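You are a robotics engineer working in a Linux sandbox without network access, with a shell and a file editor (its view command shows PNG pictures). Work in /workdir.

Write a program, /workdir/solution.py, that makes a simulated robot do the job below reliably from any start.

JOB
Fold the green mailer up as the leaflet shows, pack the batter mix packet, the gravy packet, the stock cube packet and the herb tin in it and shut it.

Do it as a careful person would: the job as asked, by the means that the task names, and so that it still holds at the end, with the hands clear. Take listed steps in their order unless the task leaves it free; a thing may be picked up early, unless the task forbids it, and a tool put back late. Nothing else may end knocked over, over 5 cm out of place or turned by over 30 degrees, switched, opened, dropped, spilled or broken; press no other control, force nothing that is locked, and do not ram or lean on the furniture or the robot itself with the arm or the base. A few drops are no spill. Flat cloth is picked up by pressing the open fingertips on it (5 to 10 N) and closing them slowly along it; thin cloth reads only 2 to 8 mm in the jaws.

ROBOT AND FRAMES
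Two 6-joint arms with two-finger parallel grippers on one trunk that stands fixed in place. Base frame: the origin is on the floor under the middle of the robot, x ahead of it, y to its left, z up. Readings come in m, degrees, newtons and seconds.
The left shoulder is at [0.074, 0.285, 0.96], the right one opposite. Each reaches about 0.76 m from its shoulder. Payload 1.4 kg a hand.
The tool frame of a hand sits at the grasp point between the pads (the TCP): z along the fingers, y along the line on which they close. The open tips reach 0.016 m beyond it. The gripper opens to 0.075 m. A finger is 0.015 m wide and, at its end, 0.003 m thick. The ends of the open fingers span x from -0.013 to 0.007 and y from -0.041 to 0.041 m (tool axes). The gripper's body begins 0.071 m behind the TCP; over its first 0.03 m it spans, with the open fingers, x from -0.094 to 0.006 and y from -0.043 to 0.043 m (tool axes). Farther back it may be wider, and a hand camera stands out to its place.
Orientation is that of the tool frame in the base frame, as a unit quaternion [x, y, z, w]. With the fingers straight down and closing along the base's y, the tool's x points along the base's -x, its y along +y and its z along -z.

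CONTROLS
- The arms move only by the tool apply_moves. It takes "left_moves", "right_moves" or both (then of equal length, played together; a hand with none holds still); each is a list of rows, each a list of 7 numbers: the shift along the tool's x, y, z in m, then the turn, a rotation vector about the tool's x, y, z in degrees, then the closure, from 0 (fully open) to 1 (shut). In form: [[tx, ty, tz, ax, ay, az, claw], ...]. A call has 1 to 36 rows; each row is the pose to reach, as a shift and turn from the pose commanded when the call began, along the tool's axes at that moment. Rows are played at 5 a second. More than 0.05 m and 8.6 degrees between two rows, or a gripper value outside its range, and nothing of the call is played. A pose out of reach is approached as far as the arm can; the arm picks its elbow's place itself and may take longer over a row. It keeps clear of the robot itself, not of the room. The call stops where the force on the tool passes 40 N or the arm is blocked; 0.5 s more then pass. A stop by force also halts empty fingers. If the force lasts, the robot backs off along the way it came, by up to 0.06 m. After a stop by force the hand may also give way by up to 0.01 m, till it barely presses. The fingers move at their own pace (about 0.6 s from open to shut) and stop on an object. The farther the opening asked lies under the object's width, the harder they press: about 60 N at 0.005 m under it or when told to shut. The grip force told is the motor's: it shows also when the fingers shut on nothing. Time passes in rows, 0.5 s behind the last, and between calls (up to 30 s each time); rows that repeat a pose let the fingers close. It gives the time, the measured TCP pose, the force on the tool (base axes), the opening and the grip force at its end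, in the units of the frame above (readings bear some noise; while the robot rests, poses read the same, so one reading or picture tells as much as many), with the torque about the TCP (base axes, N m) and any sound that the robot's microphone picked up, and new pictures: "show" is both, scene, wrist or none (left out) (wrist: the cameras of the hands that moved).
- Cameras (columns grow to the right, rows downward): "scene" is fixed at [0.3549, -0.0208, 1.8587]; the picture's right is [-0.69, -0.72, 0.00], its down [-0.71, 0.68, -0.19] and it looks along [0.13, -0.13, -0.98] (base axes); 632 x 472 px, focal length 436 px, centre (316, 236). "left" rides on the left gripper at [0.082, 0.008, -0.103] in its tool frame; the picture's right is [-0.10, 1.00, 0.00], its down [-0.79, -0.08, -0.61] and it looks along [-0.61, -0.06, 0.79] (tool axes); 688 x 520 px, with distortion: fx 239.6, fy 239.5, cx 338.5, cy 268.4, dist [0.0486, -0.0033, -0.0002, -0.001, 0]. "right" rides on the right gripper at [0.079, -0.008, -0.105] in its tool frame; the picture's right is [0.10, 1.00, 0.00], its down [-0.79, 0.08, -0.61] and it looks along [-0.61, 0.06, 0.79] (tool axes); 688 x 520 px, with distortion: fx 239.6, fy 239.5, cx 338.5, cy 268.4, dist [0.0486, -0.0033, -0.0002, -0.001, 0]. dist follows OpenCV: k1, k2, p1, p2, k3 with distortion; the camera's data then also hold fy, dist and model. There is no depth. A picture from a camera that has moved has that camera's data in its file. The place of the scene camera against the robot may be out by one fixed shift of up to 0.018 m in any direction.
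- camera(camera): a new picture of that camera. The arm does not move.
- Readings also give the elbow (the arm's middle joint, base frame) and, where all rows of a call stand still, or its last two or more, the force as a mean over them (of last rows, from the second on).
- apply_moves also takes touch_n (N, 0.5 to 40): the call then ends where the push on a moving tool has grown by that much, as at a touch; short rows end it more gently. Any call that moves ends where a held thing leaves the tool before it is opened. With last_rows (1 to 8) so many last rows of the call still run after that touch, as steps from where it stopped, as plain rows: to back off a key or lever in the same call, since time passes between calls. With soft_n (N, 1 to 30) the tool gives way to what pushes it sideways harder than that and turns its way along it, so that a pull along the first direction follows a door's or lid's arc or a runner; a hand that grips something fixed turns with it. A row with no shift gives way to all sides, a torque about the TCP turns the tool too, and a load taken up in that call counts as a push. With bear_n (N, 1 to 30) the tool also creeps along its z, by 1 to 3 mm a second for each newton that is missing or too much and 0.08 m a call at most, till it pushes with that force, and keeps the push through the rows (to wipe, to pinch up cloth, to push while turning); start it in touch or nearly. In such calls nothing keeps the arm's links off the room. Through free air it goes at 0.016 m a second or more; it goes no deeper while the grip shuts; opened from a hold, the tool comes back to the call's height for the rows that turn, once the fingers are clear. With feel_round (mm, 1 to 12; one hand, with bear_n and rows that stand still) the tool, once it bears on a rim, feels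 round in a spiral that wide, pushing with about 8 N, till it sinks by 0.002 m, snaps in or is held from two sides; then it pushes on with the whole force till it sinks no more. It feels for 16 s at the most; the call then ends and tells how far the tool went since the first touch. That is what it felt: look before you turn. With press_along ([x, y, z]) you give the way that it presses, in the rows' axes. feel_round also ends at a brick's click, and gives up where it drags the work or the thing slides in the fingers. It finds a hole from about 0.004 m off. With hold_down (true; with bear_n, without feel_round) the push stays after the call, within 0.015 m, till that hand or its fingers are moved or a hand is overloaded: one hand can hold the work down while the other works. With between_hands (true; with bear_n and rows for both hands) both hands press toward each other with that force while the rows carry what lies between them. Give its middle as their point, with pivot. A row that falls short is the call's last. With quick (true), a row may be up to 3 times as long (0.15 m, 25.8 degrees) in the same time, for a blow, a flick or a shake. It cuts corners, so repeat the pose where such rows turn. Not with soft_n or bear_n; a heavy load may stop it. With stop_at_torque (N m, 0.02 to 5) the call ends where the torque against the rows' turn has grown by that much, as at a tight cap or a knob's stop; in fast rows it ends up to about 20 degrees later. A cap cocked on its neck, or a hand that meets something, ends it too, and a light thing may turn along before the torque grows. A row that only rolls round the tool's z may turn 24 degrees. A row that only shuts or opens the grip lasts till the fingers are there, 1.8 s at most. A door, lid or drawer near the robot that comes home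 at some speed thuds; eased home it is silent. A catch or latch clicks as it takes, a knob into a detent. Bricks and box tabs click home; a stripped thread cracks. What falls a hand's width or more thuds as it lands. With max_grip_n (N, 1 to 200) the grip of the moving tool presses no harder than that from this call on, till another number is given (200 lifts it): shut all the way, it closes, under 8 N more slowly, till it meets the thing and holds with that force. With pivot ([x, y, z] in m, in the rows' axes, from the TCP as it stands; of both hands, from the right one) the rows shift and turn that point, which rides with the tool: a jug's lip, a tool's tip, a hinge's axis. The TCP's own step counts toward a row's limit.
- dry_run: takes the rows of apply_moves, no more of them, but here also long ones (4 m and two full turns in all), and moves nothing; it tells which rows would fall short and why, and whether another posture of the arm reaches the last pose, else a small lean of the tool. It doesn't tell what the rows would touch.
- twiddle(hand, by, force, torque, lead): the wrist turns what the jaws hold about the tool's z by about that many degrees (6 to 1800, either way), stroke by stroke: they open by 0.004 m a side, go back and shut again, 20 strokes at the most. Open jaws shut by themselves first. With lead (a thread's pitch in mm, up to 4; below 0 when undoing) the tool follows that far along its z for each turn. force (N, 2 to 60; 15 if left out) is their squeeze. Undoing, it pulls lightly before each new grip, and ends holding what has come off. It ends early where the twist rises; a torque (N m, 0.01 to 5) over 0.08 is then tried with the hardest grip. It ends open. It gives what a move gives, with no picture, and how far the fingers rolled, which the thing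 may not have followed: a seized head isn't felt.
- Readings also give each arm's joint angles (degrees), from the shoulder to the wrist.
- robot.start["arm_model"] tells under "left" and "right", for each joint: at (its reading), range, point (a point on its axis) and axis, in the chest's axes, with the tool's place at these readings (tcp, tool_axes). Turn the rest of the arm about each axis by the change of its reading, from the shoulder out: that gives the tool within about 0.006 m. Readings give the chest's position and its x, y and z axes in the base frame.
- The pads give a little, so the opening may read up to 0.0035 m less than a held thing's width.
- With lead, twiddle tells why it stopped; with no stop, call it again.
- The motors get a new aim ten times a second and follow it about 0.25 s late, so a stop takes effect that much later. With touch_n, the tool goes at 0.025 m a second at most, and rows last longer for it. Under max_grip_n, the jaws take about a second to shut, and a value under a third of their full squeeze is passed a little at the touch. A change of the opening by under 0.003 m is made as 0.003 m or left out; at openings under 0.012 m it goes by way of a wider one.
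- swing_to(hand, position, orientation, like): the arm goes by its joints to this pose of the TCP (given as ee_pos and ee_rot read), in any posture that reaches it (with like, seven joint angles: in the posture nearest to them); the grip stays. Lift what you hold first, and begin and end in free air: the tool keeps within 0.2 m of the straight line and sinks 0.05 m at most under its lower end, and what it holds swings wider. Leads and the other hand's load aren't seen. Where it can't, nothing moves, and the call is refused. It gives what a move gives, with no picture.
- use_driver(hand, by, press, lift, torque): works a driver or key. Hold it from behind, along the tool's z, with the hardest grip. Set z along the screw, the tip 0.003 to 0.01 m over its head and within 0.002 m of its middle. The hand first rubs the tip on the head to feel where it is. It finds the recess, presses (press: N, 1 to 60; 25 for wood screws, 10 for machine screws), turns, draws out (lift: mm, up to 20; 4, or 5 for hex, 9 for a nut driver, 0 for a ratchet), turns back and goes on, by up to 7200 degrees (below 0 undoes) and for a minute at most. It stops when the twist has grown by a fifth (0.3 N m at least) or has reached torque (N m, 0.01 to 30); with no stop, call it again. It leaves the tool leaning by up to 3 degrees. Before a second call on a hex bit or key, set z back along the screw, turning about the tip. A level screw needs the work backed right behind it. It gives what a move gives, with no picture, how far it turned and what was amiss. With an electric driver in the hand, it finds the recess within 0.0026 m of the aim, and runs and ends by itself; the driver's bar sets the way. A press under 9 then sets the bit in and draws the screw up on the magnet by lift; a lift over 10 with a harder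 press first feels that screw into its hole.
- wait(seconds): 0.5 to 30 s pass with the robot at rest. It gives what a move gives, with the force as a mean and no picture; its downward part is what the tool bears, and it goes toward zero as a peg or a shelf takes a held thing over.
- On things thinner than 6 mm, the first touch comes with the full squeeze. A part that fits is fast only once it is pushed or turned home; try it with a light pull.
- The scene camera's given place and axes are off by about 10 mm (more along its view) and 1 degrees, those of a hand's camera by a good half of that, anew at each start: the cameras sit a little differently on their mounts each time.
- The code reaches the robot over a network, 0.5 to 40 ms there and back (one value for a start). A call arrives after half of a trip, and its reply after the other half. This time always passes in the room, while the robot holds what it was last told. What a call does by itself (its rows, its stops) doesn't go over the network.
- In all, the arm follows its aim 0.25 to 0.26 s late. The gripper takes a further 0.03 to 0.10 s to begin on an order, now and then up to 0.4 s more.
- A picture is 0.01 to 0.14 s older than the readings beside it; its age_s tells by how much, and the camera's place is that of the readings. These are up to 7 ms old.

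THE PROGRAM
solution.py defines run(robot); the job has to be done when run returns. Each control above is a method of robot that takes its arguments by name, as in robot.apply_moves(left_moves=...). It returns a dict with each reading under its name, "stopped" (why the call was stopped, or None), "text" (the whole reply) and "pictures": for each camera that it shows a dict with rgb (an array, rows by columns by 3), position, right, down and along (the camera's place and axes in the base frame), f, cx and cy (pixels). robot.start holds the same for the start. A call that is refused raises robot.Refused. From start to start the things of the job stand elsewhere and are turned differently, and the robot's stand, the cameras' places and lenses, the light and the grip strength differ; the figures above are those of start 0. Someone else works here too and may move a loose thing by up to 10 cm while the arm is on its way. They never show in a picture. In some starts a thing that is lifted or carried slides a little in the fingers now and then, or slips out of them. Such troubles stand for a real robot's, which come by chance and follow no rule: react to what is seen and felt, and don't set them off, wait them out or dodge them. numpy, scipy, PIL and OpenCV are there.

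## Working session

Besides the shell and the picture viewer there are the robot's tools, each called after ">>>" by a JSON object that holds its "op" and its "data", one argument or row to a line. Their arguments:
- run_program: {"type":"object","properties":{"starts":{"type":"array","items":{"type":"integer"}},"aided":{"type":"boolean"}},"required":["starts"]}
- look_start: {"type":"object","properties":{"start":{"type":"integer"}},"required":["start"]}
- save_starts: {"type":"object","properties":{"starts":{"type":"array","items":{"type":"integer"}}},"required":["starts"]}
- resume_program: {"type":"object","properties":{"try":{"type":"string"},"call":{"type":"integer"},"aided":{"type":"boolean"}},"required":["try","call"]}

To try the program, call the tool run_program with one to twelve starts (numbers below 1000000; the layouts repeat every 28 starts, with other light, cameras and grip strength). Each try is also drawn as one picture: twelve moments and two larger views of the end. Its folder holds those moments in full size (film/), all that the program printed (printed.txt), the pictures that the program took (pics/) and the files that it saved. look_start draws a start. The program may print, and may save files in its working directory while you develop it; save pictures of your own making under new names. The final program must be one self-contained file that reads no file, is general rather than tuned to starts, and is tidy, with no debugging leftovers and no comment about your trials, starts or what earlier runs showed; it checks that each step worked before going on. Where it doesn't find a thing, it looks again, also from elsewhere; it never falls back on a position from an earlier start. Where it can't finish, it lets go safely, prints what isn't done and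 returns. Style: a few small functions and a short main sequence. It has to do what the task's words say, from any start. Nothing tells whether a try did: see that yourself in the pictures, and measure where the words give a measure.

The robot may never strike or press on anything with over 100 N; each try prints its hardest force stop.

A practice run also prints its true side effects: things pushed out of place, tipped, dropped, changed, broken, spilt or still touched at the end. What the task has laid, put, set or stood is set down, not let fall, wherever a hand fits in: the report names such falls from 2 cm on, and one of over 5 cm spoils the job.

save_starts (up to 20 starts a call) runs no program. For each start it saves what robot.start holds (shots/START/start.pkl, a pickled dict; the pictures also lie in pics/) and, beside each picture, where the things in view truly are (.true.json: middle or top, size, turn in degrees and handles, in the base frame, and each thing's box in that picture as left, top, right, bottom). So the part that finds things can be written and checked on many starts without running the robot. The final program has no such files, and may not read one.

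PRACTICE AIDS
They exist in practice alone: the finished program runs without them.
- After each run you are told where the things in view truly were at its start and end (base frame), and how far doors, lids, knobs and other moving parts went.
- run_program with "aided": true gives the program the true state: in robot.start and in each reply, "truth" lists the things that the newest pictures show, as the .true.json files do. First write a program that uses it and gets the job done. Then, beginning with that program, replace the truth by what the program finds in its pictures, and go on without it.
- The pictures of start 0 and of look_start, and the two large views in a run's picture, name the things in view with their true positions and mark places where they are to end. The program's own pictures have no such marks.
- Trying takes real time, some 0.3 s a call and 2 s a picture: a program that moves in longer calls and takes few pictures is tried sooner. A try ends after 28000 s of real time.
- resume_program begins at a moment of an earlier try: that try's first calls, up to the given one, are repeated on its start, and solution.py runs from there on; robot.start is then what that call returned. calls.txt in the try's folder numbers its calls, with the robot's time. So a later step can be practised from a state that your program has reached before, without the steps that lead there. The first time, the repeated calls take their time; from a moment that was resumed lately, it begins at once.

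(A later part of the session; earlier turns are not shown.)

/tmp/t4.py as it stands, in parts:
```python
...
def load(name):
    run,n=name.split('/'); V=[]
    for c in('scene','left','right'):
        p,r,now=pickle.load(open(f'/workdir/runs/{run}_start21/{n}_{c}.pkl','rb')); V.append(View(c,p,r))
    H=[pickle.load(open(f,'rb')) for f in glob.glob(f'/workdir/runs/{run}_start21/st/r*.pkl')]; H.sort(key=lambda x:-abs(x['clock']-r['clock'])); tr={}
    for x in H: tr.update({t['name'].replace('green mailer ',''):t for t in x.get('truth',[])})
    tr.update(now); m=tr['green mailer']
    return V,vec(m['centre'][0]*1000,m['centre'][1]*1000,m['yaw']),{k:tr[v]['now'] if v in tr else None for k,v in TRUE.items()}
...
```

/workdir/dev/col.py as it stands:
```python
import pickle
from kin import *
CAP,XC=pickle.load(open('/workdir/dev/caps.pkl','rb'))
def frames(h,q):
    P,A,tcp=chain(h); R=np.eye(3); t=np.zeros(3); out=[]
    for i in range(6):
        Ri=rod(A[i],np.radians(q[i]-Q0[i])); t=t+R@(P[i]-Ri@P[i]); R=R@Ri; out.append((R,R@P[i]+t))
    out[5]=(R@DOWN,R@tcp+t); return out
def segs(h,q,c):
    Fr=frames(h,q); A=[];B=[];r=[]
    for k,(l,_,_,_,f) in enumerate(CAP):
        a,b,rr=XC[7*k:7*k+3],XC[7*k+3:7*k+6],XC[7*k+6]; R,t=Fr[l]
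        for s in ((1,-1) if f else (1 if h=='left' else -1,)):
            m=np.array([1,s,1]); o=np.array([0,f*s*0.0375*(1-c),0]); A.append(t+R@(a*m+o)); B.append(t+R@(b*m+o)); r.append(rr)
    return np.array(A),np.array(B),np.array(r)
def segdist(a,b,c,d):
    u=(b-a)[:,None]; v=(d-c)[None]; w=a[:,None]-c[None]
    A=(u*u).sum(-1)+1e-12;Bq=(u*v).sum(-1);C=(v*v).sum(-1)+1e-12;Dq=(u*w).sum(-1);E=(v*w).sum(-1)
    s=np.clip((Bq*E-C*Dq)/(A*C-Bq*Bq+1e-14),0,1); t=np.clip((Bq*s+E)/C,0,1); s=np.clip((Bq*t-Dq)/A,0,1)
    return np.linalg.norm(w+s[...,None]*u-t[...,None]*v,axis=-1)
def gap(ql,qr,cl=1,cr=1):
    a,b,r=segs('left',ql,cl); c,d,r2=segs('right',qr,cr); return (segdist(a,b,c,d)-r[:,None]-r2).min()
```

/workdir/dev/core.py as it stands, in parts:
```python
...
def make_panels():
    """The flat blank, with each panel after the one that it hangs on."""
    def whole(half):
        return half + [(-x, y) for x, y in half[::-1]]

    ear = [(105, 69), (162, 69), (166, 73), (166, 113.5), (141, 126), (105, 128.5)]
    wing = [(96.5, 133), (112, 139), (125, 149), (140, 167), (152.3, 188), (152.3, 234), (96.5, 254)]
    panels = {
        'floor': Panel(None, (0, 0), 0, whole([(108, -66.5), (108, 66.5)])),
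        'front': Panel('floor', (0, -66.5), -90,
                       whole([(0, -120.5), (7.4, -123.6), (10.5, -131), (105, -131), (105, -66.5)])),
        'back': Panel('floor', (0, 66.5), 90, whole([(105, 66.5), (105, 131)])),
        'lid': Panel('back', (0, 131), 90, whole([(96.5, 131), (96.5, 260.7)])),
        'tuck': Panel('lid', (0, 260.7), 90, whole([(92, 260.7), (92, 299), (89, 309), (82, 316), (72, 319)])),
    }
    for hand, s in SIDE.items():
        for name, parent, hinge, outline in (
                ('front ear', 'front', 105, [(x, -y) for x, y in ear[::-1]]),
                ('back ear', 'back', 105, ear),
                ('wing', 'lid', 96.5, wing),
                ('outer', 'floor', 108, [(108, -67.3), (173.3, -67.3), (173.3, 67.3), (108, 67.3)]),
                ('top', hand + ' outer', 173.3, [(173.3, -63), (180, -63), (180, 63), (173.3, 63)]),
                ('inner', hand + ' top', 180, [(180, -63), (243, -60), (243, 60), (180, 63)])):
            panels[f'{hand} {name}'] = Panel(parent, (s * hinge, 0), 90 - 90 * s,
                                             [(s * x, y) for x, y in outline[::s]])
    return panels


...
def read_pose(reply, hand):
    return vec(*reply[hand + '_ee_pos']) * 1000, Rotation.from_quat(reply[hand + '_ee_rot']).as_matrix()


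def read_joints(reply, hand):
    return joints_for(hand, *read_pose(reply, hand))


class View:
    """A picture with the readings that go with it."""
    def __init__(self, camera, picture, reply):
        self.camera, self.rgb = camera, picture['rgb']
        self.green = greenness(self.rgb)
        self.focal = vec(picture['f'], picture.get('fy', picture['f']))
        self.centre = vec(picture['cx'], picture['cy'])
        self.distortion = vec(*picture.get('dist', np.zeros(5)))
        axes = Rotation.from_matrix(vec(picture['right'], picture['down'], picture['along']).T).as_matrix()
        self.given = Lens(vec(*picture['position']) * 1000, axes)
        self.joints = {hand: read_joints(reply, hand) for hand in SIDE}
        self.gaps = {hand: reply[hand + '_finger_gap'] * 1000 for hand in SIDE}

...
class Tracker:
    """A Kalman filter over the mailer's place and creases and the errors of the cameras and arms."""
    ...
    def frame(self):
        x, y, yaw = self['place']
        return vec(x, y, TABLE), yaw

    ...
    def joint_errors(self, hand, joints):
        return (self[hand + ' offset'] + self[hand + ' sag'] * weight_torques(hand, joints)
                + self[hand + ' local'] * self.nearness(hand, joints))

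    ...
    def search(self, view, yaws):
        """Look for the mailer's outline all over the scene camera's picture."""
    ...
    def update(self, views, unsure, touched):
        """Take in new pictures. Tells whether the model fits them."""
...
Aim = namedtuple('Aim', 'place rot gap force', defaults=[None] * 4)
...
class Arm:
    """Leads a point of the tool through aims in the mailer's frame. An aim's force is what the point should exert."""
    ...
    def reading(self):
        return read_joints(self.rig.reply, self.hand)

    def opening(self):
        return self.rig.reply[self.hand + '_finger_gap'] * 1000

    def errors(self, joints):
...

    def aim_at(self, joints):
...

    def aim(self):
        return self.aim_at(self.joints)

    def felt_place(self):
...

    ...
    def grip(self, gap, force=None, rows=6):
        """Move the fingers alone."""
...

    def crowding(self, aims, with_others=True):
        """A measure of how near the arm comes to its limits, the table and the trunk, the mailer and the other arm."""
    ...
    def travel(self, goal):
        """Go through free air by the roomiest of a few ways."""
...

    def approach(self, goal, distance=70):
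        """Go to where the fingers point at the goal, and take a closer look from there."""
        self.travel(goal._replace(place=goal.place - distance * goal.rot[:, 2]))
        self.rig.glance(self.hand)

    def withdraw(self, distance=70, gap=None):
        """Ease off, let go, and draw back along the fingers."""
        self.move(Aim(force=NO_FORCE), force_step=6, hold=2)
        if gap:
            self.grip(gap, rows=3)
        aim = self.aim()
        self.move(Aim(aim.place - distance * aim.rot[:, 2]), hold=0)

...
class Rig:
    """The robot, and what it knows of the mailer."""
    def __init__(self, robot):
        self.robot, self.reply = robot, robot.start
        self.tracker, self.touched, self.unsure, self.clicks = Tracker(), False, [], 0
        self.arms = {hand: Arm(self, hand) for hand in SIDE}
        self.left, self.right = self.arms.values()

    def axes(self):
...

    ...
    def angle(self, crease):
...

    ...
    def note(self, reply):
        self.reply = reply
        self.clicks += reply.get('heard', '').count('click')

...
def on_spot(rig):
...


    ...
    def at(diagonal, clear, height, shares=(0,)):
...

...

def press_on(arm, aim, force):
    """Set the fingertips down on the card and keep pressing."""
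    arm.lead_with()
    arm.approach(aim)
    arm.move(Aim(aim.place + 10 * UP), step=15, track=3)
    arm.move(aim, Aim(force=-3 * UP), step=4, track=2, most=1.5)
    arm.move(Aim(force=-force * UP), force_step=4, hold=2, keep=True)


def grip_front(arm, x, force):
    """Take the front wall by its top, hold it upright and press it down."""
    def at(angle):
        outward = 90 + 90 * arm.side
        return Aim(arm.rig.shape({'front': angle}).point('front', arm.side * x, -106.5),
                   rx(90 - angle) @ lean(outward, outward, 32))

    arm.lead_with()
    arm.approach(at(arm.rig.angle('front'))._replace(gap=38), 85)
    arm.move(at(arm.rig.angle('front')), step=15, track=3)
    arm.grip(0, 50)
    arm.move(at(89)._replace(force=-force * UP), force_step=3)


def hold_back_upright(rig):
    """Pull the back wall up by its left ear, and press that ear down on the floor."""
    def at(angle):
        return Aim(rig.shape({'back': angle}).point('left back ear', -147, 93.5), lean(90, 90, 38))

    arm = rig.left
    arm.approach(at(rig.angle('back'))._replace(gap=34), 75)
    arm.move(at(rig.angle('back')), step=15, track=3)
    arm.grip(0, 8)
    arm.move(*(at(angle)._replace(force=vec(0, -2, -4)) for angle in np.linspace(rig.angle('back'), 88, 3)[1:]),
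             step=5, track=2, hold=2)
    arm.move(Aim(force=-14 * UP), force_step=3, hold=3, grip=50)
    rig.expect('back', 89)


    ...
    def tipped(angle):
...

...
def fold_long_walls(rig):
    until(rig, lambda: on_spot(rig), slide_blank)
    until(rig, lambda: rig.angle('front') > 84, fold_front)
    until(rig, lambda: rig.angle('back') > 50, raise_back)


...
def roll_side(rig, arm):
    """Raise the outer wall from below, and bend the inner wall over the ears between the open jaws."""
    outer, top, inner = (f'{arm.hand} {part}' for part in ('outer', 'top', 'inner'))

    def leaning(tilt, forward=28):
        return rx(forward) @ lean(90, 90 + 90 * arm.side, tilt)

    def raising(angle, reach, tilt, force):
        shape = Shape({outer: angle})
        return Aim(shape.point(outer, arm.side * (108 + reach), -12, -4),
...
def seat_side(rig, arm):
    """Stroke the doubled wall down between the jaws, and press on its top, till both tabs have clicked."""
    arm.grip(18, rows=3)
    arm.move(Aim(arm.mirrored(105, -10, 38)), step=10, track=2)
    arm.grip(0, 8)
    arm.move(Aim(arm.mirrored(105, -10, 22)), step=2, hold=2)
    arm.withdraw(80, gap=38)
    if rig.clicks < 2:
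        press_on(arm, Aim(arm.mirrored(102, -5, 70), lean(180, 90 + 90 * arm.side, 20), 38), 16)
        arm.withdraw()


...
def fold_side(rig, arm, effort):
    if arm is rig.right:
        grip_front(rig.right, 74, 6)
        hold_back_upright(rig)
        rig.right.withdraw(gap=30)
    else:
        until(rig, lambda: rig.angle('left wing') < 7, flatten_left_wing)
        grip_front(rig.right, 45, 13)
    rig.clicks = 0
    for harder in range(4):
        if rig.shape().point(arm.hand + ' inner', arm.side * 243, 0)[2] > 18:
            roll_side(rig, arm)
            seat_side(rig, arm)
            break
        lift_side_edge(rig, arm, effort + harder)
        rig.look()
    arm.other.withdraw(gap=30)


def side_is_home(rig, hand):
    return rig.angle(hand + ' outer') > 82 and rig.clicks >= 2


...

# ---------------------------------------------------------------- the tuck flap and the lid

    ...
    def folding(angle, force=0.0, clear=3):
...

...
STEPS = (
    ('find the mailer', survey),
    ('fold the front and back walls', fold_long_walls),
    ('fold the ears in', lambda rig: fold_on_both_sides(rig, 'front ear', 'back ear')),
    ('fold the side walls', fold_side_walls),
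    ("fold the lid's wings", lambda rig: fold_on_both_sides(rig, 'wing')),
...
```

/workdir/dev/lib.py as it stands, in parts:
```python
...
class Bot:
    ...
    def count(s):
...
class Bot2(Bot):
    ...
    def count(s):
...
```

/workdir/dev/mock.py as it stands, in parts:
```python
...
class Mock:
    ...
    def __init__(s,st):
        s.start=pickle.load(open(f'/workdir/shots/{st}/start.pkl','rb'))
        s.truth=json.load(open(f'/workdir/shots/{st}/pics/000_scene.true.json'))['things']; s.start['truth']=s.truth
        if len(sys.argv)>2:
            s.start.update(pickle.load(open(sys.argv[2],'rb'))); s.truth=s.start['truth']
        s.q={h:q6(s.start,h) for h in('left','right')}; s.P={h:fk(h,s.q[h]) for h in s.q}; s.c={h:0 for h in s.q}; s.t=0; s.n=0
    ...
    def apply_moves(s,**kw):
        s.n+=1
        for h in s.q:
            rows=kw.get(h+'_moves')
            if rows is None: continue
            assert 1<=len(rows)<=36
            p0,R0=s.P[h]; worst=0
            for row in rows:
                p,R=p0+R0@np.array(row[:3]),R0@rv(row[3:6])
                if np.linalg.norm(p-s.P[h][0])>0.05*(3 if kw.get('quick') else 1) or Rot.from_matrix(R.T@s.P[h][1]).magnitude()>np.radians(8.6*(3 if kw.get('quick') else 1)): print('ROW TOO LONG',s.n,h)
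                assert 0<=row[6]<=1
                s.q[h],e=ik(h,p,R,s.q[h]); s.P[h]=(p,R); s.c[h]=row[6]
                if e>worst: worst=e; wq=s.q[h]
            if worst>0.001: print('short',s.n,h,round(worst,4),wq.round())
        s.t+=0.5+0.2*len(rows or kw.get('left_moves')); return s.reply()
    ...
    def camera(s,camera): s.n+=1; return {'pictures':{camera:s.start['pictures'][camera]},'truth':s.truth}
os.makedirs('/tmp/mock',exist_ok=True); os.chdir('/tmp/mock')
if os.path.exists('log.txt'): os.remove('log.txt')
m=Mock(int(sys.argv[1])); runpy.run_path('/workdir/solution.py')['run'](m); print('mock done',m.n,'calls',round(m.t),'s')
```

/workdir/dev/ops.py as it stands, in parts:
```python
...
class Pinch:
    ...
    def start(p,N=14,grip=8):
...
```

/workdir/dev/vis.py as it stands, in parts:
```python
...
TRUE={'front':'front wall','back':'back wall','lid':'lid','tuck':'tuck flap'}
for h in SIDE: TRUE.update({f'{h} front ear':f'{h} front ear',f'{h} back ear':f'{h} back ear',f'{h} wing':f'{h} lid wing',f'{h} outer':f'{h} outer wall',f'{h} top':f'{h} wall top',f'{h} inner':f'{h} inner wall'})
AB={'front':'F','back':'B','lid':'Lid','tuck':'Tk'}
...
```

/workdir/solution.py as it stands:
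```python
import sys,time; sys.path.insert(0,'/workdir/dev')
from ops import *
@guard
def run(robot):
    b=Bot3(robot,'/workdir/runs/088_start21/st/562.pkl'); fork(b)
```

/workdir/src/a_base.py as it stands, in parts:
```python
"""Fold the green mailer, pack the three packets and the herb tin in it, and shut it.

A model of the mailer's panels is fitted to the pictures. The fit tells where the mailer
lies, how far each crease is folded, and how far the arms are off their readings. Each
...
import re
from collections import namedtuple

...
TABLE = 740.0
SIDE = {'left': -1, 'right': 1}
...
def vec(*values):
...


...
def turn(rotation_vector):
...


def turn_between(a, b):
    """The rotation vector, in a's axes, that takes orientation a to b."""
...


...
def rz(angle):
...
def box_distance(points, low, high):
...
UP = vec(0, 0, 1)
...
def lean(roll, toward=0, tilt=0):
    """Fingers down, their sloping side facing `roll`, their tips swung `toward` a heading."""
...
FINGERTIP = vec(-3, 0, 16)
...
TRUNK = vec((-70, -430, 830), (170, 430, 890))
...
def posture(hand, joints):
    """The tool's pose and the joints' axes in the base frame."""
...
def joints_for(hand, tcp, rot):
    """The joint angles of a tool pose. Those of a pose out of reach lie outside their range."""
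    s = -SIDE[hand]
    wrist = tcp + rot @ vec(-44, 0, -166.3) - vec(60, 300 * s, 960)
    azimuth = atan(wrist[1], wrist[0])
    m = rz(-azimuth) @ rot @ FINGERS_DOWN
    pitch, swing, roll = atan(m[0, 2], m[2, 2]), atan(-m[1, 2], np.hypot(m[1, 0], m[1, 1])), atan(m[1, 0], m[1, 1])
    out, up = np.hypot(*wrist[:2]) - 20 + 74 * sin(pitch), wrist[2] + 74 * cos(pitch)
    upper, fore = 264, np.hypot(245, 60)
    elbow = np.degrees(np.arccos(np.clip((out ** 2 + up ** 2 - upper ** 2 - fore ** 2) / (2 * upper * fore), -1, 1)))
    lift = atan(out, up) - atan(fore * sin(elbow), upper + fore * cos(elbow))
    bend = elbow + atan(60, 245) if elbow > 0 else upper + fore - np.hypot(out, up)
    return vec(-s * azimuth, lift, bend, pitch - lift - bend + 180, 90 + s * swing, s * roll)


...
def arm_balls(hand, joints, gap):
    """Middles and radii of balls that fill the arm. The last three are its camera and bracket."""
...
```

```bash
cd /workdir; python3 - <<'E'
p='src/e_fold.py'; s=open(p).read()
s=s.replace("""    rig.clicks = 0
    for harder""","""    rig.listening_to = arm.hand
    for harder""")
s=s.replace("if rig.clicks < 2:","if rig.clicks[arm.hand] < 2:").replace("and rig.clicks >= 2","and rig.clicks[hand] >= 2")
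s=s.replace("until(rig, lambda: on_spot(rig), slide_blank)","until(rig, lambda: on_spot(rig) or rig.angle('front') > 9, slide_blank)")
open(p,'w').write(s)
p='src/d_rig.py'; s=open(p).read()
s=s.replace("self.tracker, self.touched, self.unsure, self.clicks = Tracker(), False, [], 0","self.tracker, self.touched, self.unsure = Tracker(), False, []\n        self.spot, self.listening_to, self.clicks = None, None, Counter()")
s=s.replace("self.clicks += reply","self.clicks[self.listening_to] += reply")
open(p,'w').write(s)
p='src/a_base.py'; s=open(p).read()
s=s.replace("import namedtuple","import Counter, namedtuple")
open(p,'w').write(s)
E
cat > dev/wrap.py <<'E'
"""appended to the core for development runs: logging, saved views, checkpoints"""
import sys,os,pickle,traceback,time
sys.path.insert(0,'/workdir/dev')
from col import gap as _armgap
_TRUE={'front':'front wall','back':'back wall','lid':'lid','tuck':'tuck flap'}; _AB={'front':'F','back':'B','lid':'Lid','tuck':'Tk'}
for _h in SIDE:
    for _n,_a,_t in(('front ear','Fe','front ear'),('back ear','Be','back ear'),('wing','W','lid wing'),('outer','O','outer wall'),('top','T','wall top'),('inner','I','inner wall')):
        _TRUE[f'{_h} {_n}']=f'{_h} {_t}'; _AB[f'{_h} {_n}']=_h[0].upper()+_a
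class _D: n=0; truth={}; shown={}; now={}; m=None; dep=0; t0=time.time(); where={}
def _log(*a):
    with open('log.txt','a') as f: print(*a,file=f)
def _f(v): return ' '.join(str(int(round(x))) for x in v)
def _tag():
    fr=sys._getframe(2); names=[]
    while fr:
        n=fr.f_code.co_name
        if not n.startswith(('_','<')) and n not in('move','until','run','grip'): names.append(n)
        if n=='run': break
        fr=fr.f_back
    return '<'.join(names[:2] if names and names[0] in('withdraw','press_on','travel','approach') else names[:1])
class _Robot:
    def __init__(s,r): s.r=r; s.start=r.start; s.Refused=r.Refused; s.see(r.start)
    def see(s,r):
        _D.now={t['name'].replace('green mailer ',''):t for t in r.get('truth',[])}; _D.truth.update(_D.now)
    def __getattr__(s,k):
        def call(**kw):
            r=getattr(s.r,k)(**kw); _D.n+=1; s.see(r)
            for a,b in r.items():
                if 'out of reach' in a or 'leant' in a or a=='heard' or (a=='stopped' and b): _log(f'   !#{_D.n}',a[:40],str(b)[:110])
            if 'left_ee_pos' in r:
                g=_armgap(read_joints(r,'left'),read_joints(r,'right'),1-r['left_finger_gap']/.075,1-r['right_finger_gap']/.075)
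                if g<.008: _log(f'   !#{_D.n} GAP',round(g*1000))
            return r
        return call
def _changes():
    t=''; m=_D.now.get('green mailer')
    if m:
        v=vec(m['centre'][0]*1000,m['centre'][1]*1000,m['yaw'])
        if _D.m is None: _D.m=v
        d=v-_D.m
        if abs(d).max()>1.9 or m['tilt']>2: t+=f" M+({_f(rz(-v[2])@vec(d[0],d[1],0)+d[2]*UP)} t{m['tilt']})"; _D.m=v
    for k,n in _TRUE.items():
        if n in _D.now and abs(_D.now[n]['now']-_D.shown.get(k,0))>1.9: _D.shown[k]=_D.now[n]['now']; t+=f" {_AB[k]}={_D.shown[k]:.0f}"
    for n,x in _D.now.items():
        if 'packet' in n or 'tin' in n or 'tray' in n:
            v=vec(*(1000*vec(*x['centre'])-TABLE*UP),x.get('yaw',0),x.get('tilt',0))
            if abs(v-_D.where.setdefault(n,v)).max()>3: _D.where[n]=v; t+=f' {n[:5]}({_f(v)})'
    return t
def _state(arm):
    a,b=arm.aim(),arm.aim_at(arm.reading())
    return f"{arm.hand[0]}({_f(b.place)}) e({_f(b.place-a.place)}) F({_f(vec(*arm.rig.reply[arm.hand+'_contact_force'])@arm.rig.axes())}) g{arm.opening():.0f}"
_move,_grip,_update,_until,_near,_play=Rig.move,Arm.grip,Tracker.update,until,nearest_joints,Rig.play
def _m(s,paths,**k):
    _D.miss=0; _D.tag=_tag()
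    try: _move(s,paths,**k)
    finally:
        c=_changes()
        if c or _D.miss or not _D.tag.startswith(('travel','withdraw')) or any(np.linalg.norm(a.felt_place()-a.aim().place)>14 for a in paths):
            _log(f'#{_D.n} {_D.tag}',' '.join(_state(a) for a in paths)+c,f'IK!{_D.miss:.0f}' if _D.miss else '')
def _p(s,orders,grip=None):
    _play(s,orders,grip)
    if any(v in getattr(_D,'tag','') for v in VERBOSE): _log(f'     #{_D.n}',' '.join(_state(a) for a in orders[0])+_changes())
def _g(s,*a,**k):
    _D.tag=''; _grip(s,*a,**k)
    if not _tag().startswith('withdraw'): _log(f'#{_D.n} grip',_state(s)+_changes())
def _nj(hand,place,rot,point,errors):
    q=_near(hand,place,rot,point,errors); e=np.linalg.norm(turn_between(posture(hand,q+errors(q)).rot,rot))
    if e>1: _D.miss=max(getattr(_D,'miss',0),e)
    return q
def _u(T,views,unsure,touched):
    os.makedirs('v',exist_ok=True); t0=time.process_time()
    pack=lambda v:{**{k:(tuple(x) if k=='given' else x) for k,x in v.__dict__.items() if k not in('green','rgb')},'rgb':cv2.imencode('.png',v.rgb)[1]}
    pickle.dump(([pack(v) for v in views],{k:x for k,x in T.__dict__.items()},list(unsure),touched,_D.truth),open(f'v/{_D.n}.pkl','wb'))
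    res=[]; st=Tracker.settle
    def spy(*a): res.append(st(*a)); return res[-1]
    tip=lambda v:(lambda P:rz(-T.frame()[1])@(P.tcp+P.rot@FINGERTIP-T.frame()[0]))(posture(v.camera,v.joints[v.camera]+T.joint_errors(v.camera,v.joints[v.camera])))
    a=tip(views[-1]) if views[-1].camera!='scene' else 0
    Tracker.settle=spy
    try: ok=_update(T,views,unsure,touched)
    finally: Tracker.settle=st
    t=f"#{_D.n} LOOK {''.join(v.camera[0] for v in views)} {' '.join(f'{x:.2f}' for x in res)}"
    if len(views)==1 and views[0].camera!='scene': t+=f' d({_f(tip(views[0])-a)})'
    else: t+=f" at({_f(T['place'])})"
    m=_D.truth.get('green mailer')
    if m: t+=f" err({_f(T['place']-vec(m['centre'][0]*1000,m['centre'][1]*1000,m['yaw']))})"
    for k,n in _TRUE.items():
        tr=_D.truth.get(n,{}).get('now')
        if k in unsure or (tr is not None and abs(T[k][0]-tr)>7 and len(views)>1 and _AB[k][1:] not in('T','I')): t+=f" {_AB[k]}~{T[k][0]:.0f}"+(f"/{tr:.0f}" if tr is not None else '')
    _log(t+_changes()); return ok
def _save(rig,name):
    os.makedirs('st',exist_ok=True)
    arms={h:{k:(tuple(x) if k=='told' else x) for k,x in a.__dict__.items() if k!='rig'} for h,a in rig.arms.items()}
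    own={k:x for k,x in rig.__dict__.items() if k not in('robot','arms','left','right','tracker')}; own['reply']={k:x for k,x in rig.reply.items() if k!='pictures'}
    pickle.dump((own,arms,rig.tracker.__dict__,_D.step,_D.n,_D.truth),open(f'st/{_D.n}.pkl','wb'))
    _log(f'== #{_D.n} {name} t={rig.reply["clock"]:.0f} real={time.time()-_D.t0:.0f}')
class _Halt(BaseException): pass
def until(rig,done,action,*args):
    def _act(*a):
        name=' '.join([action.__name__]+[x if isinstance(x,str) else x.hand for x in args if isinstance(x,(str,Arm))]+[str(a[-1])])
        _save(rig,name)
        if STOP and re.search(STOP,name): raise _Halt
        action(*a)
    _act.__name__=action.__name__; _until(rig,done,_act,*args)
Rig.move,Arm.grip,Tracker.update,nearest_joints,Rig.play=_m,_g,_u,_nj,_p
def _load(rig,path):
    own,arms,T,first,_D.n,_D.truth=pickle.load(open(path,'rb')); rig.__dict__.update(own); rig.tracker.__dict__.update(T)
    for h,a in arms.items(): rig.arms[h].__dict__.update(a); rig.arms[h].told=Aim(*a['told'])
    _D.shown={k:_D.truth[n]['now'] for k,n in _TRUE.items() if n in _D.truth}; return first
def run(robot):
    rig=Rig(_Robot(robot)); first=_load(rig,RESUME) if RESUME else 0
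    try:
        for _D.step in range(first,len(STEPS)):
            if _D.step in SKIP: continue
            if _D.step>first: _save(rig,'STEP '+STEPS[_D.step][0])
            STEPS[_D.step][1](rig)
        _save(rig,'END')
    except _Halt: pass
    except Exception as e: _log('EXC',repr(e),[(x.name,x.lineno) for x in traceback.extract_tb(e.__traceback__) if not x.name.startswith(('_','until'))][-4:])
    print(open('log.txt').read().strip().split('\n')[-1][:200])
RESUME=STOP=None; VERBOSE=(); SKIP=()
E
cat > dev/mk.sh <<'E'
# usage: bash dev/mk.sh ["python lines"]  -> development solution.py
cd /workdir; cat src/[a-z]_*.py > dev/core.py; cat dev/core.py dev/wrap.py > solution.py; echo "$1" >> solution.py
E
cat > dev/mock2.py <<'E'
"""offline kinematic check of the dev solution.py: python3 dev/mock2.py START"""
import sys,os,pickle,importlib.util,numpy as np
from scipy.spatial.transform import Rotation as Rot
sp=importlib.util.spec_from_file_location('sol','/workdir/solution.py'); S=importlib.util.module_from_spec(sp); sp.loader.exec_module(S)
class Mock:
    class Refused(Exception): pass
    def __init__(s,st):
        s.start=pickle.load(open(f'/workdir/shots/{st}/start.pkl','rb'))
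        if S.RESUME: s.start.update(pickle.load(open(S.RESUME,'rb'))[0]['reply']); s.start.pop('truth',0); s.start.pop('heard',0)
        s.P={h:S.read_pose(s.start,h) for h in S.SIDE}; s.c={h:0 for h in s.P}; s.t=0; s.n=0; s.pics=0
    def reply(s):
        r=dict(s.start); r['clock']=s.t
        for h,(p,R) in s.P.items(): r[h+'_ee_pos']=list(p/1000); r[h+'_ee_rot']=list(Rot.from_matrix(R).as_quat()); r[h+'_finger_gap']=0.075*(1-s.c[h])
        return r
    def apply_moves(s,**kw):
        s.n+=1
        for h in s.P:
            rows=kw.get(h+'_moves')
            if rows is None: continue
            assert 1<=len(rows)<=36; p0,R0=s.P[h]; n=len(rows); worst=99
            for row in rows:
                p,R=p0+R0@np.array(row[:3])*1000,R0@S.turn(row[3:6])
                if np.linalg.norm(p-s.P[h][0])>50 or np.linalg.norm(S.turn_between(R,s.P[h][1]))>8.6: S._log('ROW TOO LONG',h)
                assert 0<=row[6]<=1; s.P[h]=(p,R); s.c[h]=row[6]
                m,r=S.arm_balls(h,S.joints_for(h,p,R),75*(1-row[6])); worst=min(worst,(S.box_distance(m,*S.TRUNK)-r)[6:].min())
            if worst<5: S._log('   !TRUNK',h,round(worst))
        s.t+=0.5+0.2*n; return s.reply()
    def wait(s,seconds): s.n+=1; s.t+=seconds; return s.reply()
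def look(rig):
    m.pics+=3; rig.touched,rig.unsure=False,[]; rig.clicks.update(left=2,right=2); return [S.View('scene',m.start['pictures']['scene'],m.start)]
def glance(rig,h): m.pics+=1
S.Rig.look,S.Rig.glance=look,glance
tr=S.Arm.move
def move(arm,*aims,**k):
    if k.get('step')==40:
        c=max(arm.crowding([a]) for a in aims)
        if c>500: S._log('   !CROWD',arm.hand,round(c),'ends',round(arm.crowding([arm.aim()])),round(arm.crowding(aims[-1:])),S._f(arm.aim().place),'->',S._f(aims[-1].place))
    tr(arm,*aims,**k)
S.Arm.move=move
os.makedirs('/tmp/mock',exist_ok=True); os.chdir('/tmp/mock')
if os.path.exists('log.txt'): os.remove('log.txt')
m=Mock(int(sys.argv[1])); S.run(m); print('mock done',m.n,'calls',m.pics,'pictures',round(m.t),'s')
E
bash dev/mk.sh; time python3 dev/mock2.py 12; grep -E "==|!|EXC|LONG" /tmp/mock/log.txt | cut -c1-120
```

```text
== #488 END t=730 real=8
mock done 488 calls 93 pictures 730 s
== #6 STEP fold the front and back walls t=26 real=1
== #6 slide_blank 0 t=26 real=1
== #29 fold_front 0 t=60 real=1
== #29 pinch_up front 0 t=60 real=1
   !CROWD left 935 ends 1 935 -156 21 183 -> -55 -152 68
   !TRUNK left -6
   !TRUNK left -3
   !TRUNK left 2
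== #72 raise_back 0 t=138 real=2
== #72 lift_lid 0 t=138 real=2
== #72 pinch_up left wing 0 t=138 real=2
#107 lift_lid l(-106 124 138) e(-1 -1 3) F(-1 0 -1) g75 IK!3
#109 lift_lid l(-185 179 44) e(0 -4 -9) F(-1 0 -1) g75 IK!3
#124 raise_back l(-78 187 23) e(0 2 5) F(-1 0 -1) g0 IK!4
== #152 STEP fold the ears in t=261 real=3
== #152 fold_flaps right 0 t=261 real=3
#156 grip_front l(-80 -67 41) e(0 0 0) F(-1 0 -1) g38 IK!2
#158 grip_front l(-81 -76 27) e(-1 -9 -15) F(-1 0 -1) g0 IK!2
#189 withdraw<fold_flaps l(-120 -67 107) e(-5 1 5) F(-1 0 -1) g30 IK!6
== #191 fold_flaps left 0 t=321 real=4
== #230 STEP fold the side walls t=373 real=4
== #230 fold_side right 0 t=373 real=4
   !CROWD left 647 ends 1 647 -170 -10 170 -> -105 -9 101
   !TRUNK left -1
   !TRUNK left -9
   !TRUNK left -10
   !TRUNK left -10
   !TRUNK left -9
   !TRUNK right 3
   !TRUNK right 3
   !TRUNK right -19
   !TRUNK left 1
   !TRUNK left -14
   !TRUNK left -6
== #290 fold_side left 0 t=461 real=5
== #290 flatten_left_wing 0 t=461 real=5
#324 roll_side l(-257 -13 7) e(1 -1 -2) F(-1 0 -1) g0 IK!2
   !TRUNK left 2
   !TRUNK left 2
   !TRUNK left 4
   !TRUNK left 4
   !TRUNK left 4
   !TRUNK left -22
== #356 STEP fold the lid's wings t=556 real=6
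== #356 fold_flaps right 0 t=556 real=6
#360 grip_front l(-80 -67 41) e(0 0 0) F(-1 0 -1) g38 IK!2
#362 grip_front l(-81 -76 27) e(-1 -9 -15) F(-1 0 -1) g0 IK!2
#382 withdraw<fold_flaps l(-120 -67 107) e(-5 1 5) F(-1 0 -1) g30 IK!6
== #384 fold_flaps left 0 t=600 real=6
== #412 STEP fold the tuck flap and shut the lid t=635 real=7
== #412 swing_lid_shut 0 t=635 real=7
== #412 crease_tuck 0 t=635 real=7
#449 travel<approach l(19 97 255) e(0 5 -5) F(-1 0 -1) g64 IK!12
== #488 END t=730 real=8
real	0m7.976s
user	0m8.201s
sys	0m0.096s
```

```bash
cd /workdir; cat > dev/ed.py <<'E'
"""tiny edit helper: from ed import *; R('e_fold','old','new')"""
import glob
def path(k): return glob.glob(f'/workdir/src/{k}*.py')[0] if '/' not in k else k
def R(k,*pairs):
    p=path(k); s=open(p).read()
    for a,b in zip(pairs[::2],pairs[1::2]):
        if s.count(a)!=1: print('!! count',s.count(a),repr(a[:70]))
        s=s.replace(a,b)
    open(p,'w').write(s)
def D(k,start,end,new):
    "replace from start up to (not including) end"
    p=path(k); s=open(p).read(); a=s.index(start); b=s.index(end,a+1) if end else len(s); open(p,'w').write(s[:a]+new+s[b:])
E
cd dev; python3 - <<'E'
from ed import *
R('d','''def rows_needed''','''def shifted(aim, shift):
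    return aim._replace(place=aim.place + shift)


def rows_needed''')
D('d','    def approach','    def stand_back','''    def approach(self, goal):
        """Go near the work, and take a closer look from there."""
        self.travel(goal)
        self.rig.glance(self.hand)

    def withdraw(self, gap=None, shift=75 * UP):
        """Ease off, let go, and draw back."""
        self.move(Aim(force=NO_FORCE), force_step=6, hold=2)
        if gap:
            self.grip(gap, rows=3)
        self.move(shifted(self.aim(), shift), hold=0)

''')
R('e','''    arm.approach(aim)
''','''    arm.approach(shifted(aim, 40 * (UP - aim.rot[:, 2])))
''',
"arm.approach(at(arm.rig.angle('front'))._replace(gap=38), 85)","arm.approach(shifted(at(arm.rig.angle('front')), 75 * UP)._replace(gap=38))",
"arm.approach(at(rig.angle('back'))._replace(gap=34), 75)","arm.approach(shifted(at(rig.angle('back')), vec(0, -28, 68))._replace(gap=34))",
"arm.approach(Aim(edge + 10 * out, tipped(-9), gap))","arm.approach(Aim(edge + 10 * out + 60 * UP, tipped(-9), gap))",
"arm.approach(at(rig.angle('front'), 10), 60)","arm.approach(shifted(at(rig.angle('front'), 10), 55 * UP))",
"arm.approach(Aim(vec(-165, 170, 60), rot, FULL_GAP), 0)","arm.approach(Aim(vec(-165, 170, 70), rot, FULL_GAP))",
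"arm.approach(at(start, -180)._replace(place=at(start, -180).place + 35 * UP), 0)","arm.approach(shifted(at(start, -180), 35 * UP))",
"    arm.approach(at(start, 20))","    arm.approach(shifted(at(start, 20), -70 * first_lean[:, 2]))",
"""step=20, turn_step=8, hold=0)
    arm.withdraw()""","""step=20, turn_step=8, hold=0)
    arm.move(shifted(arm.aim(), 25 * UP - 55 * arm.aim().rot[:, 2]), hold=0)""",
"arm.approach(beside, 80)","arm.approach(shifted(beside, 70 * UP))",
"arm.withdraw(80, gap=38)","arm.withdraw(gap=38)",
"arm.approach(Aim(vec(-150, 0, 165), rot, 0), 0)","arm.approach(Aim(vec(-150, 0, 165), rot, 0))",
"arm.approach(astride._replace(place=astride.place + vec(-140, 0, 45)), 0)","arm.approach(shifted(astride, vec(-140, 0, 45)))",
"arm.withdraw(65, gap=30)","arm.withdraw(30, -65 * arm.aim().rot[:, 2])",
"arm.approach(folding(start, 0, 22), 25)","arm.approach(shifted(folding(start, 0, 22), 15 * UP))",
"lean(outward, outward, 32)","lean(outward, outward, 31)")
E
cd ..; bash dev/mk.sh; python3 dev/mock2.py 21; grep -B1 -A1 -E "!|EXC|LONG" /tmp/mock/log.txt | cut -c1-100 | grep -v '^--' | uniq | head -60
```

```text
== #473 END t=711 real=7
mock done 473 calls 93 pictures 711 s
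#433 press_on<hold_right_wall r(161 -12 -14) e(56 -37 -82) F(-1 0 -1) g0 
#434 travel<approach l(26 99 245) e(1 5 -6) F(0 0 0) g64 IK!4
#436 swing_lid_shut l(25 81 224) e(0 0 2) F(0 0 0) g64 
```

>>> {"op": "run_program", "data": {
  "starts": [21,12,9,7],
  "aided": true
}}

```text
start 21: the program ran to its end; ended at 978 s after 711 calls; force stops 0; side effects: none; picture: runs/091_start21/film.png
truly, at the start (base frame, m): green mailer middle [0.414, 0.092, 0.741], turned -101.0 degrees; batter mix packet middle [0.533, -0.244, 0.755], turned -33.0 degrees; green mailer inside top [0.418, 0.091, 0.743], turned -101.0 degrees; gravy packet middle [0.489, -0.304, 0.754], turned -38.0 degrees; stock cube packet middle [0.445, -0.363, 0.753], turned -34.0 degrees; herb tin middle [0.401, -0.423, 0.754], turned -39.0 degrees; green mailer right front ear middle [0.291, -0.021, 0.741], turned to -0.0 degrees (shut 90.0, open 0.0); green mailer front wall middle [0.317, 0.112, 0.741], turned to 0.0 degrees (shut 90.0, open 0.0); green mailer right outer wall middle [0.386, -0.046, 0.741], turned to 0.0 degrees (shut 90.0, open 0.0); green mailer right wall top middle [0.378, -0.081, 0.741], turned to 0.0 degrees (shut 90.0, open 0.0); green mailer right inner wall middle [0.371, -0.116, 0.741], turned to 0.0 degrees (shut 90.0, open 0.0); green mailer right back ear middle [0.483, -0.06, 0.741], turned to 0.0 degrees (shut 90.0, open 0.0); small steel tray middle [0.469, -0.331, 0.746], turned -36.0 degrees; green mailer left front ear middle [0.345, 0.243, 0.741], turned to -0.0 degrees (shut 90.0, open 0.0); green mailer back wall middle [0.511, 0.072, 0.741], turned to -0.0 degrees (shut 90.0, open 0.0); green mailer left outer wall middle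 [0.442, 0.23, 0.741], turned to 0.0 degrees (shut 90.0, open 0.0)
truly, at the end (base frame, m): green mailer middle [0.381, 0.253, 0.741], turned -100.0 degrees; batter mix packet middle [0.533, -0.244, 0.755], turned -33.0 degrees; green mailer inside top [0.385, 0.253, 0.743], turned -100.0 degrees; gravy packet middle [0.489, -0.304, 0.754], turned -38.0 degrees; stock cube packet middle [0.445, -0.363, 0.753], turned -34.0 degrees; herb tin middle [0.401, -0.423, 0.754], turned -39.0 degrees; green mailer right inner wall middle [0.355, 0.099, 0.818], turned to 57.7 degrees (shut 90.0, open 0.0); green mailer right wall top middle [0.354, 0.094, 0.785], turned to 5.6 degrees (shut 90.0, open 0.0); green mailer left lid wing middle [0.502, 0.354, 0.868], turned to 20.8 degrees (shut 90.0, open 0.0); green mailer right front ear middle [0.32, 0.154, 0.778], turned to 84.1 degrees (shut 90.0, open 0.0); green mailer left front ear middle [0.356, 0.368, 0.778], turned to 82.9 degrees (shut 90.0, open 0.0); green mailer right outer wall middle [0.359, 0.122, 0.762], turned to 38.8 degrees (shut 90.0, open 0.0); green mailer left back ear middle [0.447, 0.351, 0.781], turned to 85.9 degrees (shut 90.0, open 0.0); green mailer left wall top middle [0.411, 0.428, 0.742], turned to -0.0 degrees (shut 90.0, open 0.0); green mailer right lid wing middle [0.47, 0.115, 0.865], turned to -1.4 degrees (shut 90.0, open 0.0); green mailer right back ear middle [0.411, 0.141, 0.781], turned to 87.7 degrees (shut 90.0, open 0.0)
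truly, parts that move: green mailer right front ear turns from 90 (shut) to 0 (open) degrees: -0 at the start, -72.6 to 160.1 on the way, 84.1 at the end; green mailer front wall turns from 90 (shut) to 0 (open) degrees: 0 at the start, 0 to 159.5 on the way, 77.5 at the end; green mailer right outer wall turns from 90 (shut) to 0 (open) degrees: 0 at the start, 0 to 93.5 on the way, 38.8 at the end; green mailer right wall top turns from 90 (shut) to 0 (open) degrees: 0 at the start, -8.9 to 70.1 on the way, 5.6 at the end; green mailer right inner wall turns from 90 (shut) to 0 (open) degrees: 0 at the start, -1.1 to 129.9 on the way, 57.7 at the end; green mailer right back ear turns from 90 (shut) to 0 (open) degrees: 0 at the start, -1 to 150.3 on the way, 87.7 at the end; green mailer left front ear turns from 90 (shut) to 0 (open) degrees: -0 at the start, -72.6 to 155.1 on the way, 82.9 at the end; green mailer back wall turns from 90 (shut) to 0 (open) degrees: -0 at the start, -0 to 101.5 on the way, 71.3 at the end
EXC Unfinished("fold side didn't work") [('run', 1524), ('fold_side_walls', 1321)]

start 12: the program ran to its end; ended at 468 s after 319 calls; force stops 0; side effects: none; picture: runs/091_start12/film.png
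truly, at the start (base frame, m): green mailer middle [0.46, 0.295, 0.741], turned -121.0 degrees; batter mix packet middle [0.398, -0.112, 0.755], turned 111.0 degrees; green mailer inside top [0.464, 0.292, 0.743], turned -121.0 degrees; gravy packet middle [0.468, -0.089, 0.754], turned 106.0 degrees; stock cube packet middle [0.539, -0.066, 0.753], turned 110.0 degrees; herb tin middle [0.609, -0.043, 0.754], turned 105.0 degrees; green mailer right front ear middle [0.307, 0.229, 0.741], turned to -0.0 degrees (shut 90.0, open 0.0); green mailer right outer wall middle [0.388, 0.174, 0.741], turned to 0.0 degrees (shut 90.0, open 0.0); green mailer right wall top middle [0.369, 0.143, 0.741], turned to 0.0 degrees (shut 90.0, open 0.0); green mailer front wall middle [0.375, 0.345, 0.741], turned to 0.0 degrees (shut 90.0, open 0.0); green mailer right inner wall middle [0.351, 0.112, 0.741], turned to 0.0 degrees (shut 90.0, open 0.0); green mailer right back ear middle [0.475, 0.129, 0.741], turned to 0.0 degrees (shut 90.0, open 0.0); green mailer back wall middle [0.545, 0.244, 0.741], turned to -0.0 degrees (shut 90.0, open 0.0); green mailer left front ear middle [0.446, 0.46, 0.741], turned to -0.0 degrees (shut 90.0, open 0.0); green mailer left outer wall middle [0.533, 0.416, 0.741], turned to 0.0 degrees (shut 90.0, open 0.0); green mailer right lid wing middle [0.568, 0.089, 0.741], turned to 0.0 degrees (shut 90.0, open 0.0)
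truly, at the end (base frame, m): green mailer middle [0.374, 0.237, 0.741], turned -89.0 degrees; batter mix packet middle [0.398, -0.112, 0.755], turned 111.0 degrees; green mailer inside top [0.378, 0.238, 0.743], turned -89.0 degrees; gravy packet middle [0.468, -0.089, 0.754], turned 106.0 degrees; stock cube packet middle [0.539, -0.066, 0.753], turned 110.0 degrees; herb tin middle [0.609, -0.043, 0.754], turned 105.0 degrees; green mailer right front ear middle [0.337, 0.135, 0.774], turned to 96.1 degrees (shut 90.0, open 0.0); green mailer left lid wing middle [0.487, 0.358, 0.864], turned to 24.9 degrees (shut 90.0, open 0.0); green mailer right inner wall middle [0.376, 0.025, 0.742], turned to -0.0 degrees (shut 90.0, open 0.0); green mailer right wall top middle [0.376, 0.061, 0.742], turned to 0.5 degrees (shut 90.0, open 0.0); green mailer left front ear middle [0.289, 0.367, 0.772], turned to -31.0 degrees (shut 90.0, open 0.0); green mailer right outer wall middle [0.376, 0.097, 0.741], turned to -0.0 degrees (shut 90.0, open 0.0); green mailer right back ear middle [0.429, 0.13, 0.783], turned to 83.7 degrees (shut 90.0, open 0.0); green mailer left wall top middle [0.371, 0.414, 0.742], turned to 0.0 degrees (shut 90.0, open 0.0); green mailer left inner wall middle [0.371, 0.45, 0.742], turned to -0.0 degrees (shut 90.0, open 0.0); green mailer left outer wall middle [0.372, 0.378, 0.742], turned to 0.0 degrees (shut 90.0, open 0.0)
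truly, parts that move: green mailer right front ear turns from 90 (shut) to 0 (open) degrees: -0 at the start, -65.5 to 163.8 on the way, 96.1 at the end; green mailer right outer wall turns from 90 (shut) to 0 (open) degrees: 0 at the start, 0 to 2.3 on the way, -0 at the end; green mailer right wall top turns from 90 (shut) to 0 (open) degrees: 0 at the start, 0 to 0.5 on the way, 0.5 at the end; green mailer front wall turns from 90 (shut) to 0 (open) degrees: 0 at the start, 0 to 157.3 on the way, 88.3 at the end; green mailer right inner wall turns from 90 (shut) to 0 (open) degrees: 0 at the start, 0 to 0 on the way, -0 at the end; green mailer right back ear turns from 90 (shut) to 0 (open) degrees: 0 at the start, -1.8 to 145.6 on the way, 83.7 at the end; green mailer back wall turns from 90 (shut) to 0 (open) degrees: -0 at the start, -0 to 105.8 on the way, 63.7 at the end; green mailer left front ear turns from 90 (shut) to 0 (open) degrees: -0 at the start, -65.5 to -0 on the way, -31 at the end
EXC Unfinished("fold flaps didn't work") [('run', 1524), ('<lambda>', 1393), ('fold_on_both_sides', 1205)]

start 9: the program ran to its end; ended at 758 s after 559 calls; force stops 1, the hardest at 49 N; side effects: none; picture: runs/091_start9/film.png
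truly, at the start (base frame, m): green mailer middle [0.304, 0.133, 0.741], turned -74.0 degrees; batter mix packet middle [0.22, -0.234, 0.755], turned 101.0 degrees; green mailer inside top [0.307, 0.134, 0.743], turned -74.0 degrees; gravy packet middle [0.293, -0.224, 0.754], turned 96.0 degrees; stock cube packet middle [0.366, -0.213, 0.753], turned 100.0 degrees; herb tin middle [0.44, -0.202, 0.754], turned 95.0 degrees; green mailer front wall middle [0.209, 0.105, 0.741], turned to 0.0 degrees (shut 90.0, open 0.0); green mailer right front ear middle [0.248, -0.024, 0.741], turned to -0.0 degrees (shut 90.0, open 0.0); green mailer right outer wall middle [0.343, -0.003, 0.741], turned to 0.0 degrees (shut 90.0, open 0.0); small steel tray middle [0.327, -0.219, 0.746], turned 98.0 degrees; green mailer right wall top middle [0.353, -0.037, 0.741], turned to 0.0 degrees (shut 90.0, open 0.0); green mailer back wall middle [0.399, 0.161, 0.741], turned to -0.0 degrees (shut 90.0, open 0.0); green mailer right inner wall middle [0.363, -0.071, 0.741], turned to 0.0 degrees (shut 90.0, open 0.0); green mailer right back ear middle [0.435, 0.031, 0.741], turned to 0.0 degrees (shut 90.0, open 0.0); green mailer left front ear middle [0.172, 0.234, 0.741], turned to -0.0 degrees (shut 90.0, open 0.0); green mailer left outer wall middle [0.264, 0.268, 0.741], turned to 0.0 degrees (shut 90.0, open 0.0)
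truly, at the end (base frame, m): green mailer middle [0.342, 0.312, 0.741], turned -127.0 degrees; batter mix packet middle [0.22, -0.234, 0.755], turned 101.0 degrees; green mailer inside top [0.345, 0.309, 0.743], turned -127.0 degrees; gravy packet middle [0.293, -0.224, 0.754], turned 96.0 degrees; green mailer right inner wall middle [0.226, 0.155, 0.792], turned to 2.5 degrees (shut 90.0, open 0.0); green mailer left lid wing middle [0.492, 0.349, 0.869], turned to 25.0 degrees (shut 90.0, open 0.0); green mailer right wall top middle [0.24, 0.174, 0.766], turned to 27.6 degrees (shut 90.0, open 0.0); green mailer left front ear middle [0.374, 0.419, 0.774], turned to 89.4 degrees (shut 90.0, open 0.0); green mailer left back ear middle [0.445, 0.369, 0.781], turned to 85.8 degrees (shut 90.0, open 0.0); green mailer right lid wing middle [0.366, 0.146, 0.863], turned to -24.7 degrees (shut 90.0, open 0.0); green mailer left wall top middle [0.448, 0.454, 0.742], turned to 0.0 degrees (shut 90.0, open 0.0); green mailer left outer wall middle [0.426, 0.425, 0.742], turned to 0.2 degrees (shut 90.0, open 0.0); green mailer right front ear middle [0.248, 0.249, 0.774], turned to 87.4 degrees (shut 90.0, open 0.0); green mailer right outer wall middle [0.259, 0.2, 0.752], turned to 19.3 degrees (shut 90.0, open 0.0); green mailer left inner wall middle [0.469, 0.482, 0.742], turned to 0.0 degrees (shut 90.0, open 0.0); green mailer right back ear middle [0.317, 0.196, 0.781], turned to 83.7 degrees (shut 90.0, open 0.0)
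truly, parts that move: green mailer front wall turns from 90 (shut) to 0 (open) degrees: 0 at the start, 0 to 154.7 on the way, 87.1 at the end; green mailer right front ear turns from 90 (shut) to 0 (open) degrees: -0 at the start, -57.1 to 157.6 on the way, 87.4 at the end; green mailer right outer wall turns from 90 (shut) to 0 (open) degrees: 0 at the start, 0 to 55.2 on the way, 19.3 at the end; green mailer right wall top turns from 90 (shut) to 0 (open) degrees: 0 at the start, 0 to 60.8 on the way, 27.6 at the end; green mailer back wall turns from 90 (shut) to 0 (open) degrees: -0 at the start, -0.1 to 125.8 on the way, 71.2 at the end; green mailer right inner wall turns from 90 (shut) to 0 (open) degrees: 0 at the start, 0 to 13.8 on the way, 2.5 at the end; green mailer right back ear turns from 90 (shut) to 0 (open) degrees: 0 at the start, -1.9 to 146.8 on the way, 83.7 at the end; green mailer left front ear turns from 90 (shut) to 0 (open) degrees: -0 at the start, -57.1 to 156.5 on the way, 89.4 at the end
Stopped in fold_side: stopped in row 4 (right hand): the force on the tool passed its limit at 49 N (the readings are from after the stop); the commanded pose is now the measured one
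Stopped in fold_side: stopped in row 5 (left hand): the arm was blocked (arm near the other arm); the commanded pose is now the measured one
EXC Unfinished("fold side didn't work") [('run', 1524), ('fold_side_walls', 1321)]

start 7: the program ran to its end; ended at 631 s after 445 calls; force stops 0; side effects: none; picture: runs/091_start7/film.png
truly, at the start (base frame, m): green mailer middle [0.451, 0.272, 0.741], turned -142.0 degrees; batter mix packet middle [0.659, -0.172, 0.755], turned -89.0 degrees; green mailer inside top [0.453, 0.269, 0.743], turned -142.0 degrees; gravy packet middle [0.585, -0.17, 0.754], turned -94.0 degrees; stock cube packet middle [0.511, -0.167, 0.753], turned -90.0 degrees; herb tin middle [0.437, -0.164, 0.754], turned -95.0 degrees; green mailer right inner wall middle [0.283, 0.141, 0.741], turned to 0.0 degrees (shut 90.0, open 0.0); green mailer right wall top middle [0.311, 0.163, 0.741], turned to 0.0 degrees (shut 90.0, open 0.0); green mailer right outer wall middle [0.339, 0.185, 0.741], turned to 0.0 degrees (shut 90.0, open 0.0); green mailer right back ear middle [0.404, 0.112, 0.741], turned to 0.0 degrees (shut 90.0, open 0.0); green mailer right front ear middle [0.284, 0.266, 0.741], turned to -0.0 degrees (shut 90.0, open 0.0); green mailer right lid wing middle [0.477, 0.042, 0.741], turned to 0.0 degrees (shut 90.0, open 0.0); green mailer back wall middle [0.512, 0.194, 0.741], turned to -0.0 degrees (shut 90.0, open 0.0); green mailer front wall middle [0.39, 0.35, 0.741], turned to 0.0 degrees (shut 90.0, open 0.0); green mailer lid middle [0.572, 0.117, 0.741], turned to 0.0 degrees (shut 90.0, open 0.0); pot stand frame middle [0.555, -0.565, 0.749], turned -90.0 degrees
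truly, at the end (base frame, m): green mailer middle [0.401, 0.17, 0.741], turned -90.0 degrees; batter mix packet middle [0.659, -0.172, 0.755], turned -89.0 degrees; green mailer inside top [0.405, 0.17, 0.743], turned -90.0 degrees; gravy packet middle [0.585, -0.17, 0.754], turned -94.0 degrees; stock cube packet middle [0.511, -0.167, 0.753], turned -90.0 degrees; herb tin middle [0.437, -0.164, 0.754], turned -95.0 degrees; green mailer left lid wing middle [0.522, 0.289, 0.862], turned to 25.4 degrees (shut 90.0, open 0.0); green mailer right front ear middle [0.363, 0.068, 0.774], turned to 94.6 degrees (shut 90.0, open 0.0); green mailer right inner wall middle [0.4, -0.042, 0.742], turned to -0.0 degrees (shut 90.0, open 0.0); green mailer left front ear middle [0.321, 0.302, 0.772], turned to -26.9 degrees (shut 90.0, open 0.0); green mailer right wall top middle [0.4, -0.007, 0.742], turned to 1.0 degrees (shut 90.0, open 0.0); green mailer right outer wall middle [0.4, 0.029, 0.742], turned to 0.0 degrees (shut 90.0, open 0.0); green mailer left wall top middle [0.402, 0.347, 0.742], turned to 0.1 degrees (shut 90.0, open 0.0); green mailer right back ear middle [0.456, 0.061, 0.783], turned to 81.2 degrees (shut 90.0, open 0.0); green mailer left inner wall middle [0.402, 0.382, 0.742], turned to 0.0 degrees (shut 90.0, open 0.0); green mailer left outer wall middle [0.402, 0.311, 0.742], turned to 0.0 degrees (shut 90.0, open 0.0)
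truly, parts that move: green mailer right inner wall turns from 90 (shut) to 0 (open) degrees: 0 at the start, 0 to 0 on the way, -0 at the end; green mailer right wall top turns from 90 (shut) to 0 (open) degrees: 0 at the start, 0 to 1.1 on the way, 1 at the end; green mailer right outer wall turns from 90 (shut) to 0 (open) degrees: 0 at the start, 0 to 2 on the way, 0 at the end; green mailer right back ear turns from 90 (shut) to 0 (open) degrees: 0 at the start, -1.2 to 141.8 on the way, 81.2 at the end; green mailer right front ear turns from 90 (shut) to 0 (open) degrees: -0 at the start, -57 to 158.8 on the way, 94.6 at the end; green mailer right lid wing turns from 90 (shut) to 0 (open) degrees: 0 at the start, 0 to 0 on the way, 0 at the end; green mailer back wall turns from 90 (shut) to 0 (open) degrees: -0 at the start, -0 to 99.2 on the way, 61 at the end; green mailer front wall turns from 90 (shut) to 0 (open) degrees: 0 at the start, 0 to 154.7 on the way, 88.3 at the end
EXC Unfinished("fold flaps didn't work") [('run', 1524), ('<lambda>', 1393), ('fold_on_both_sides', 1205)]
```

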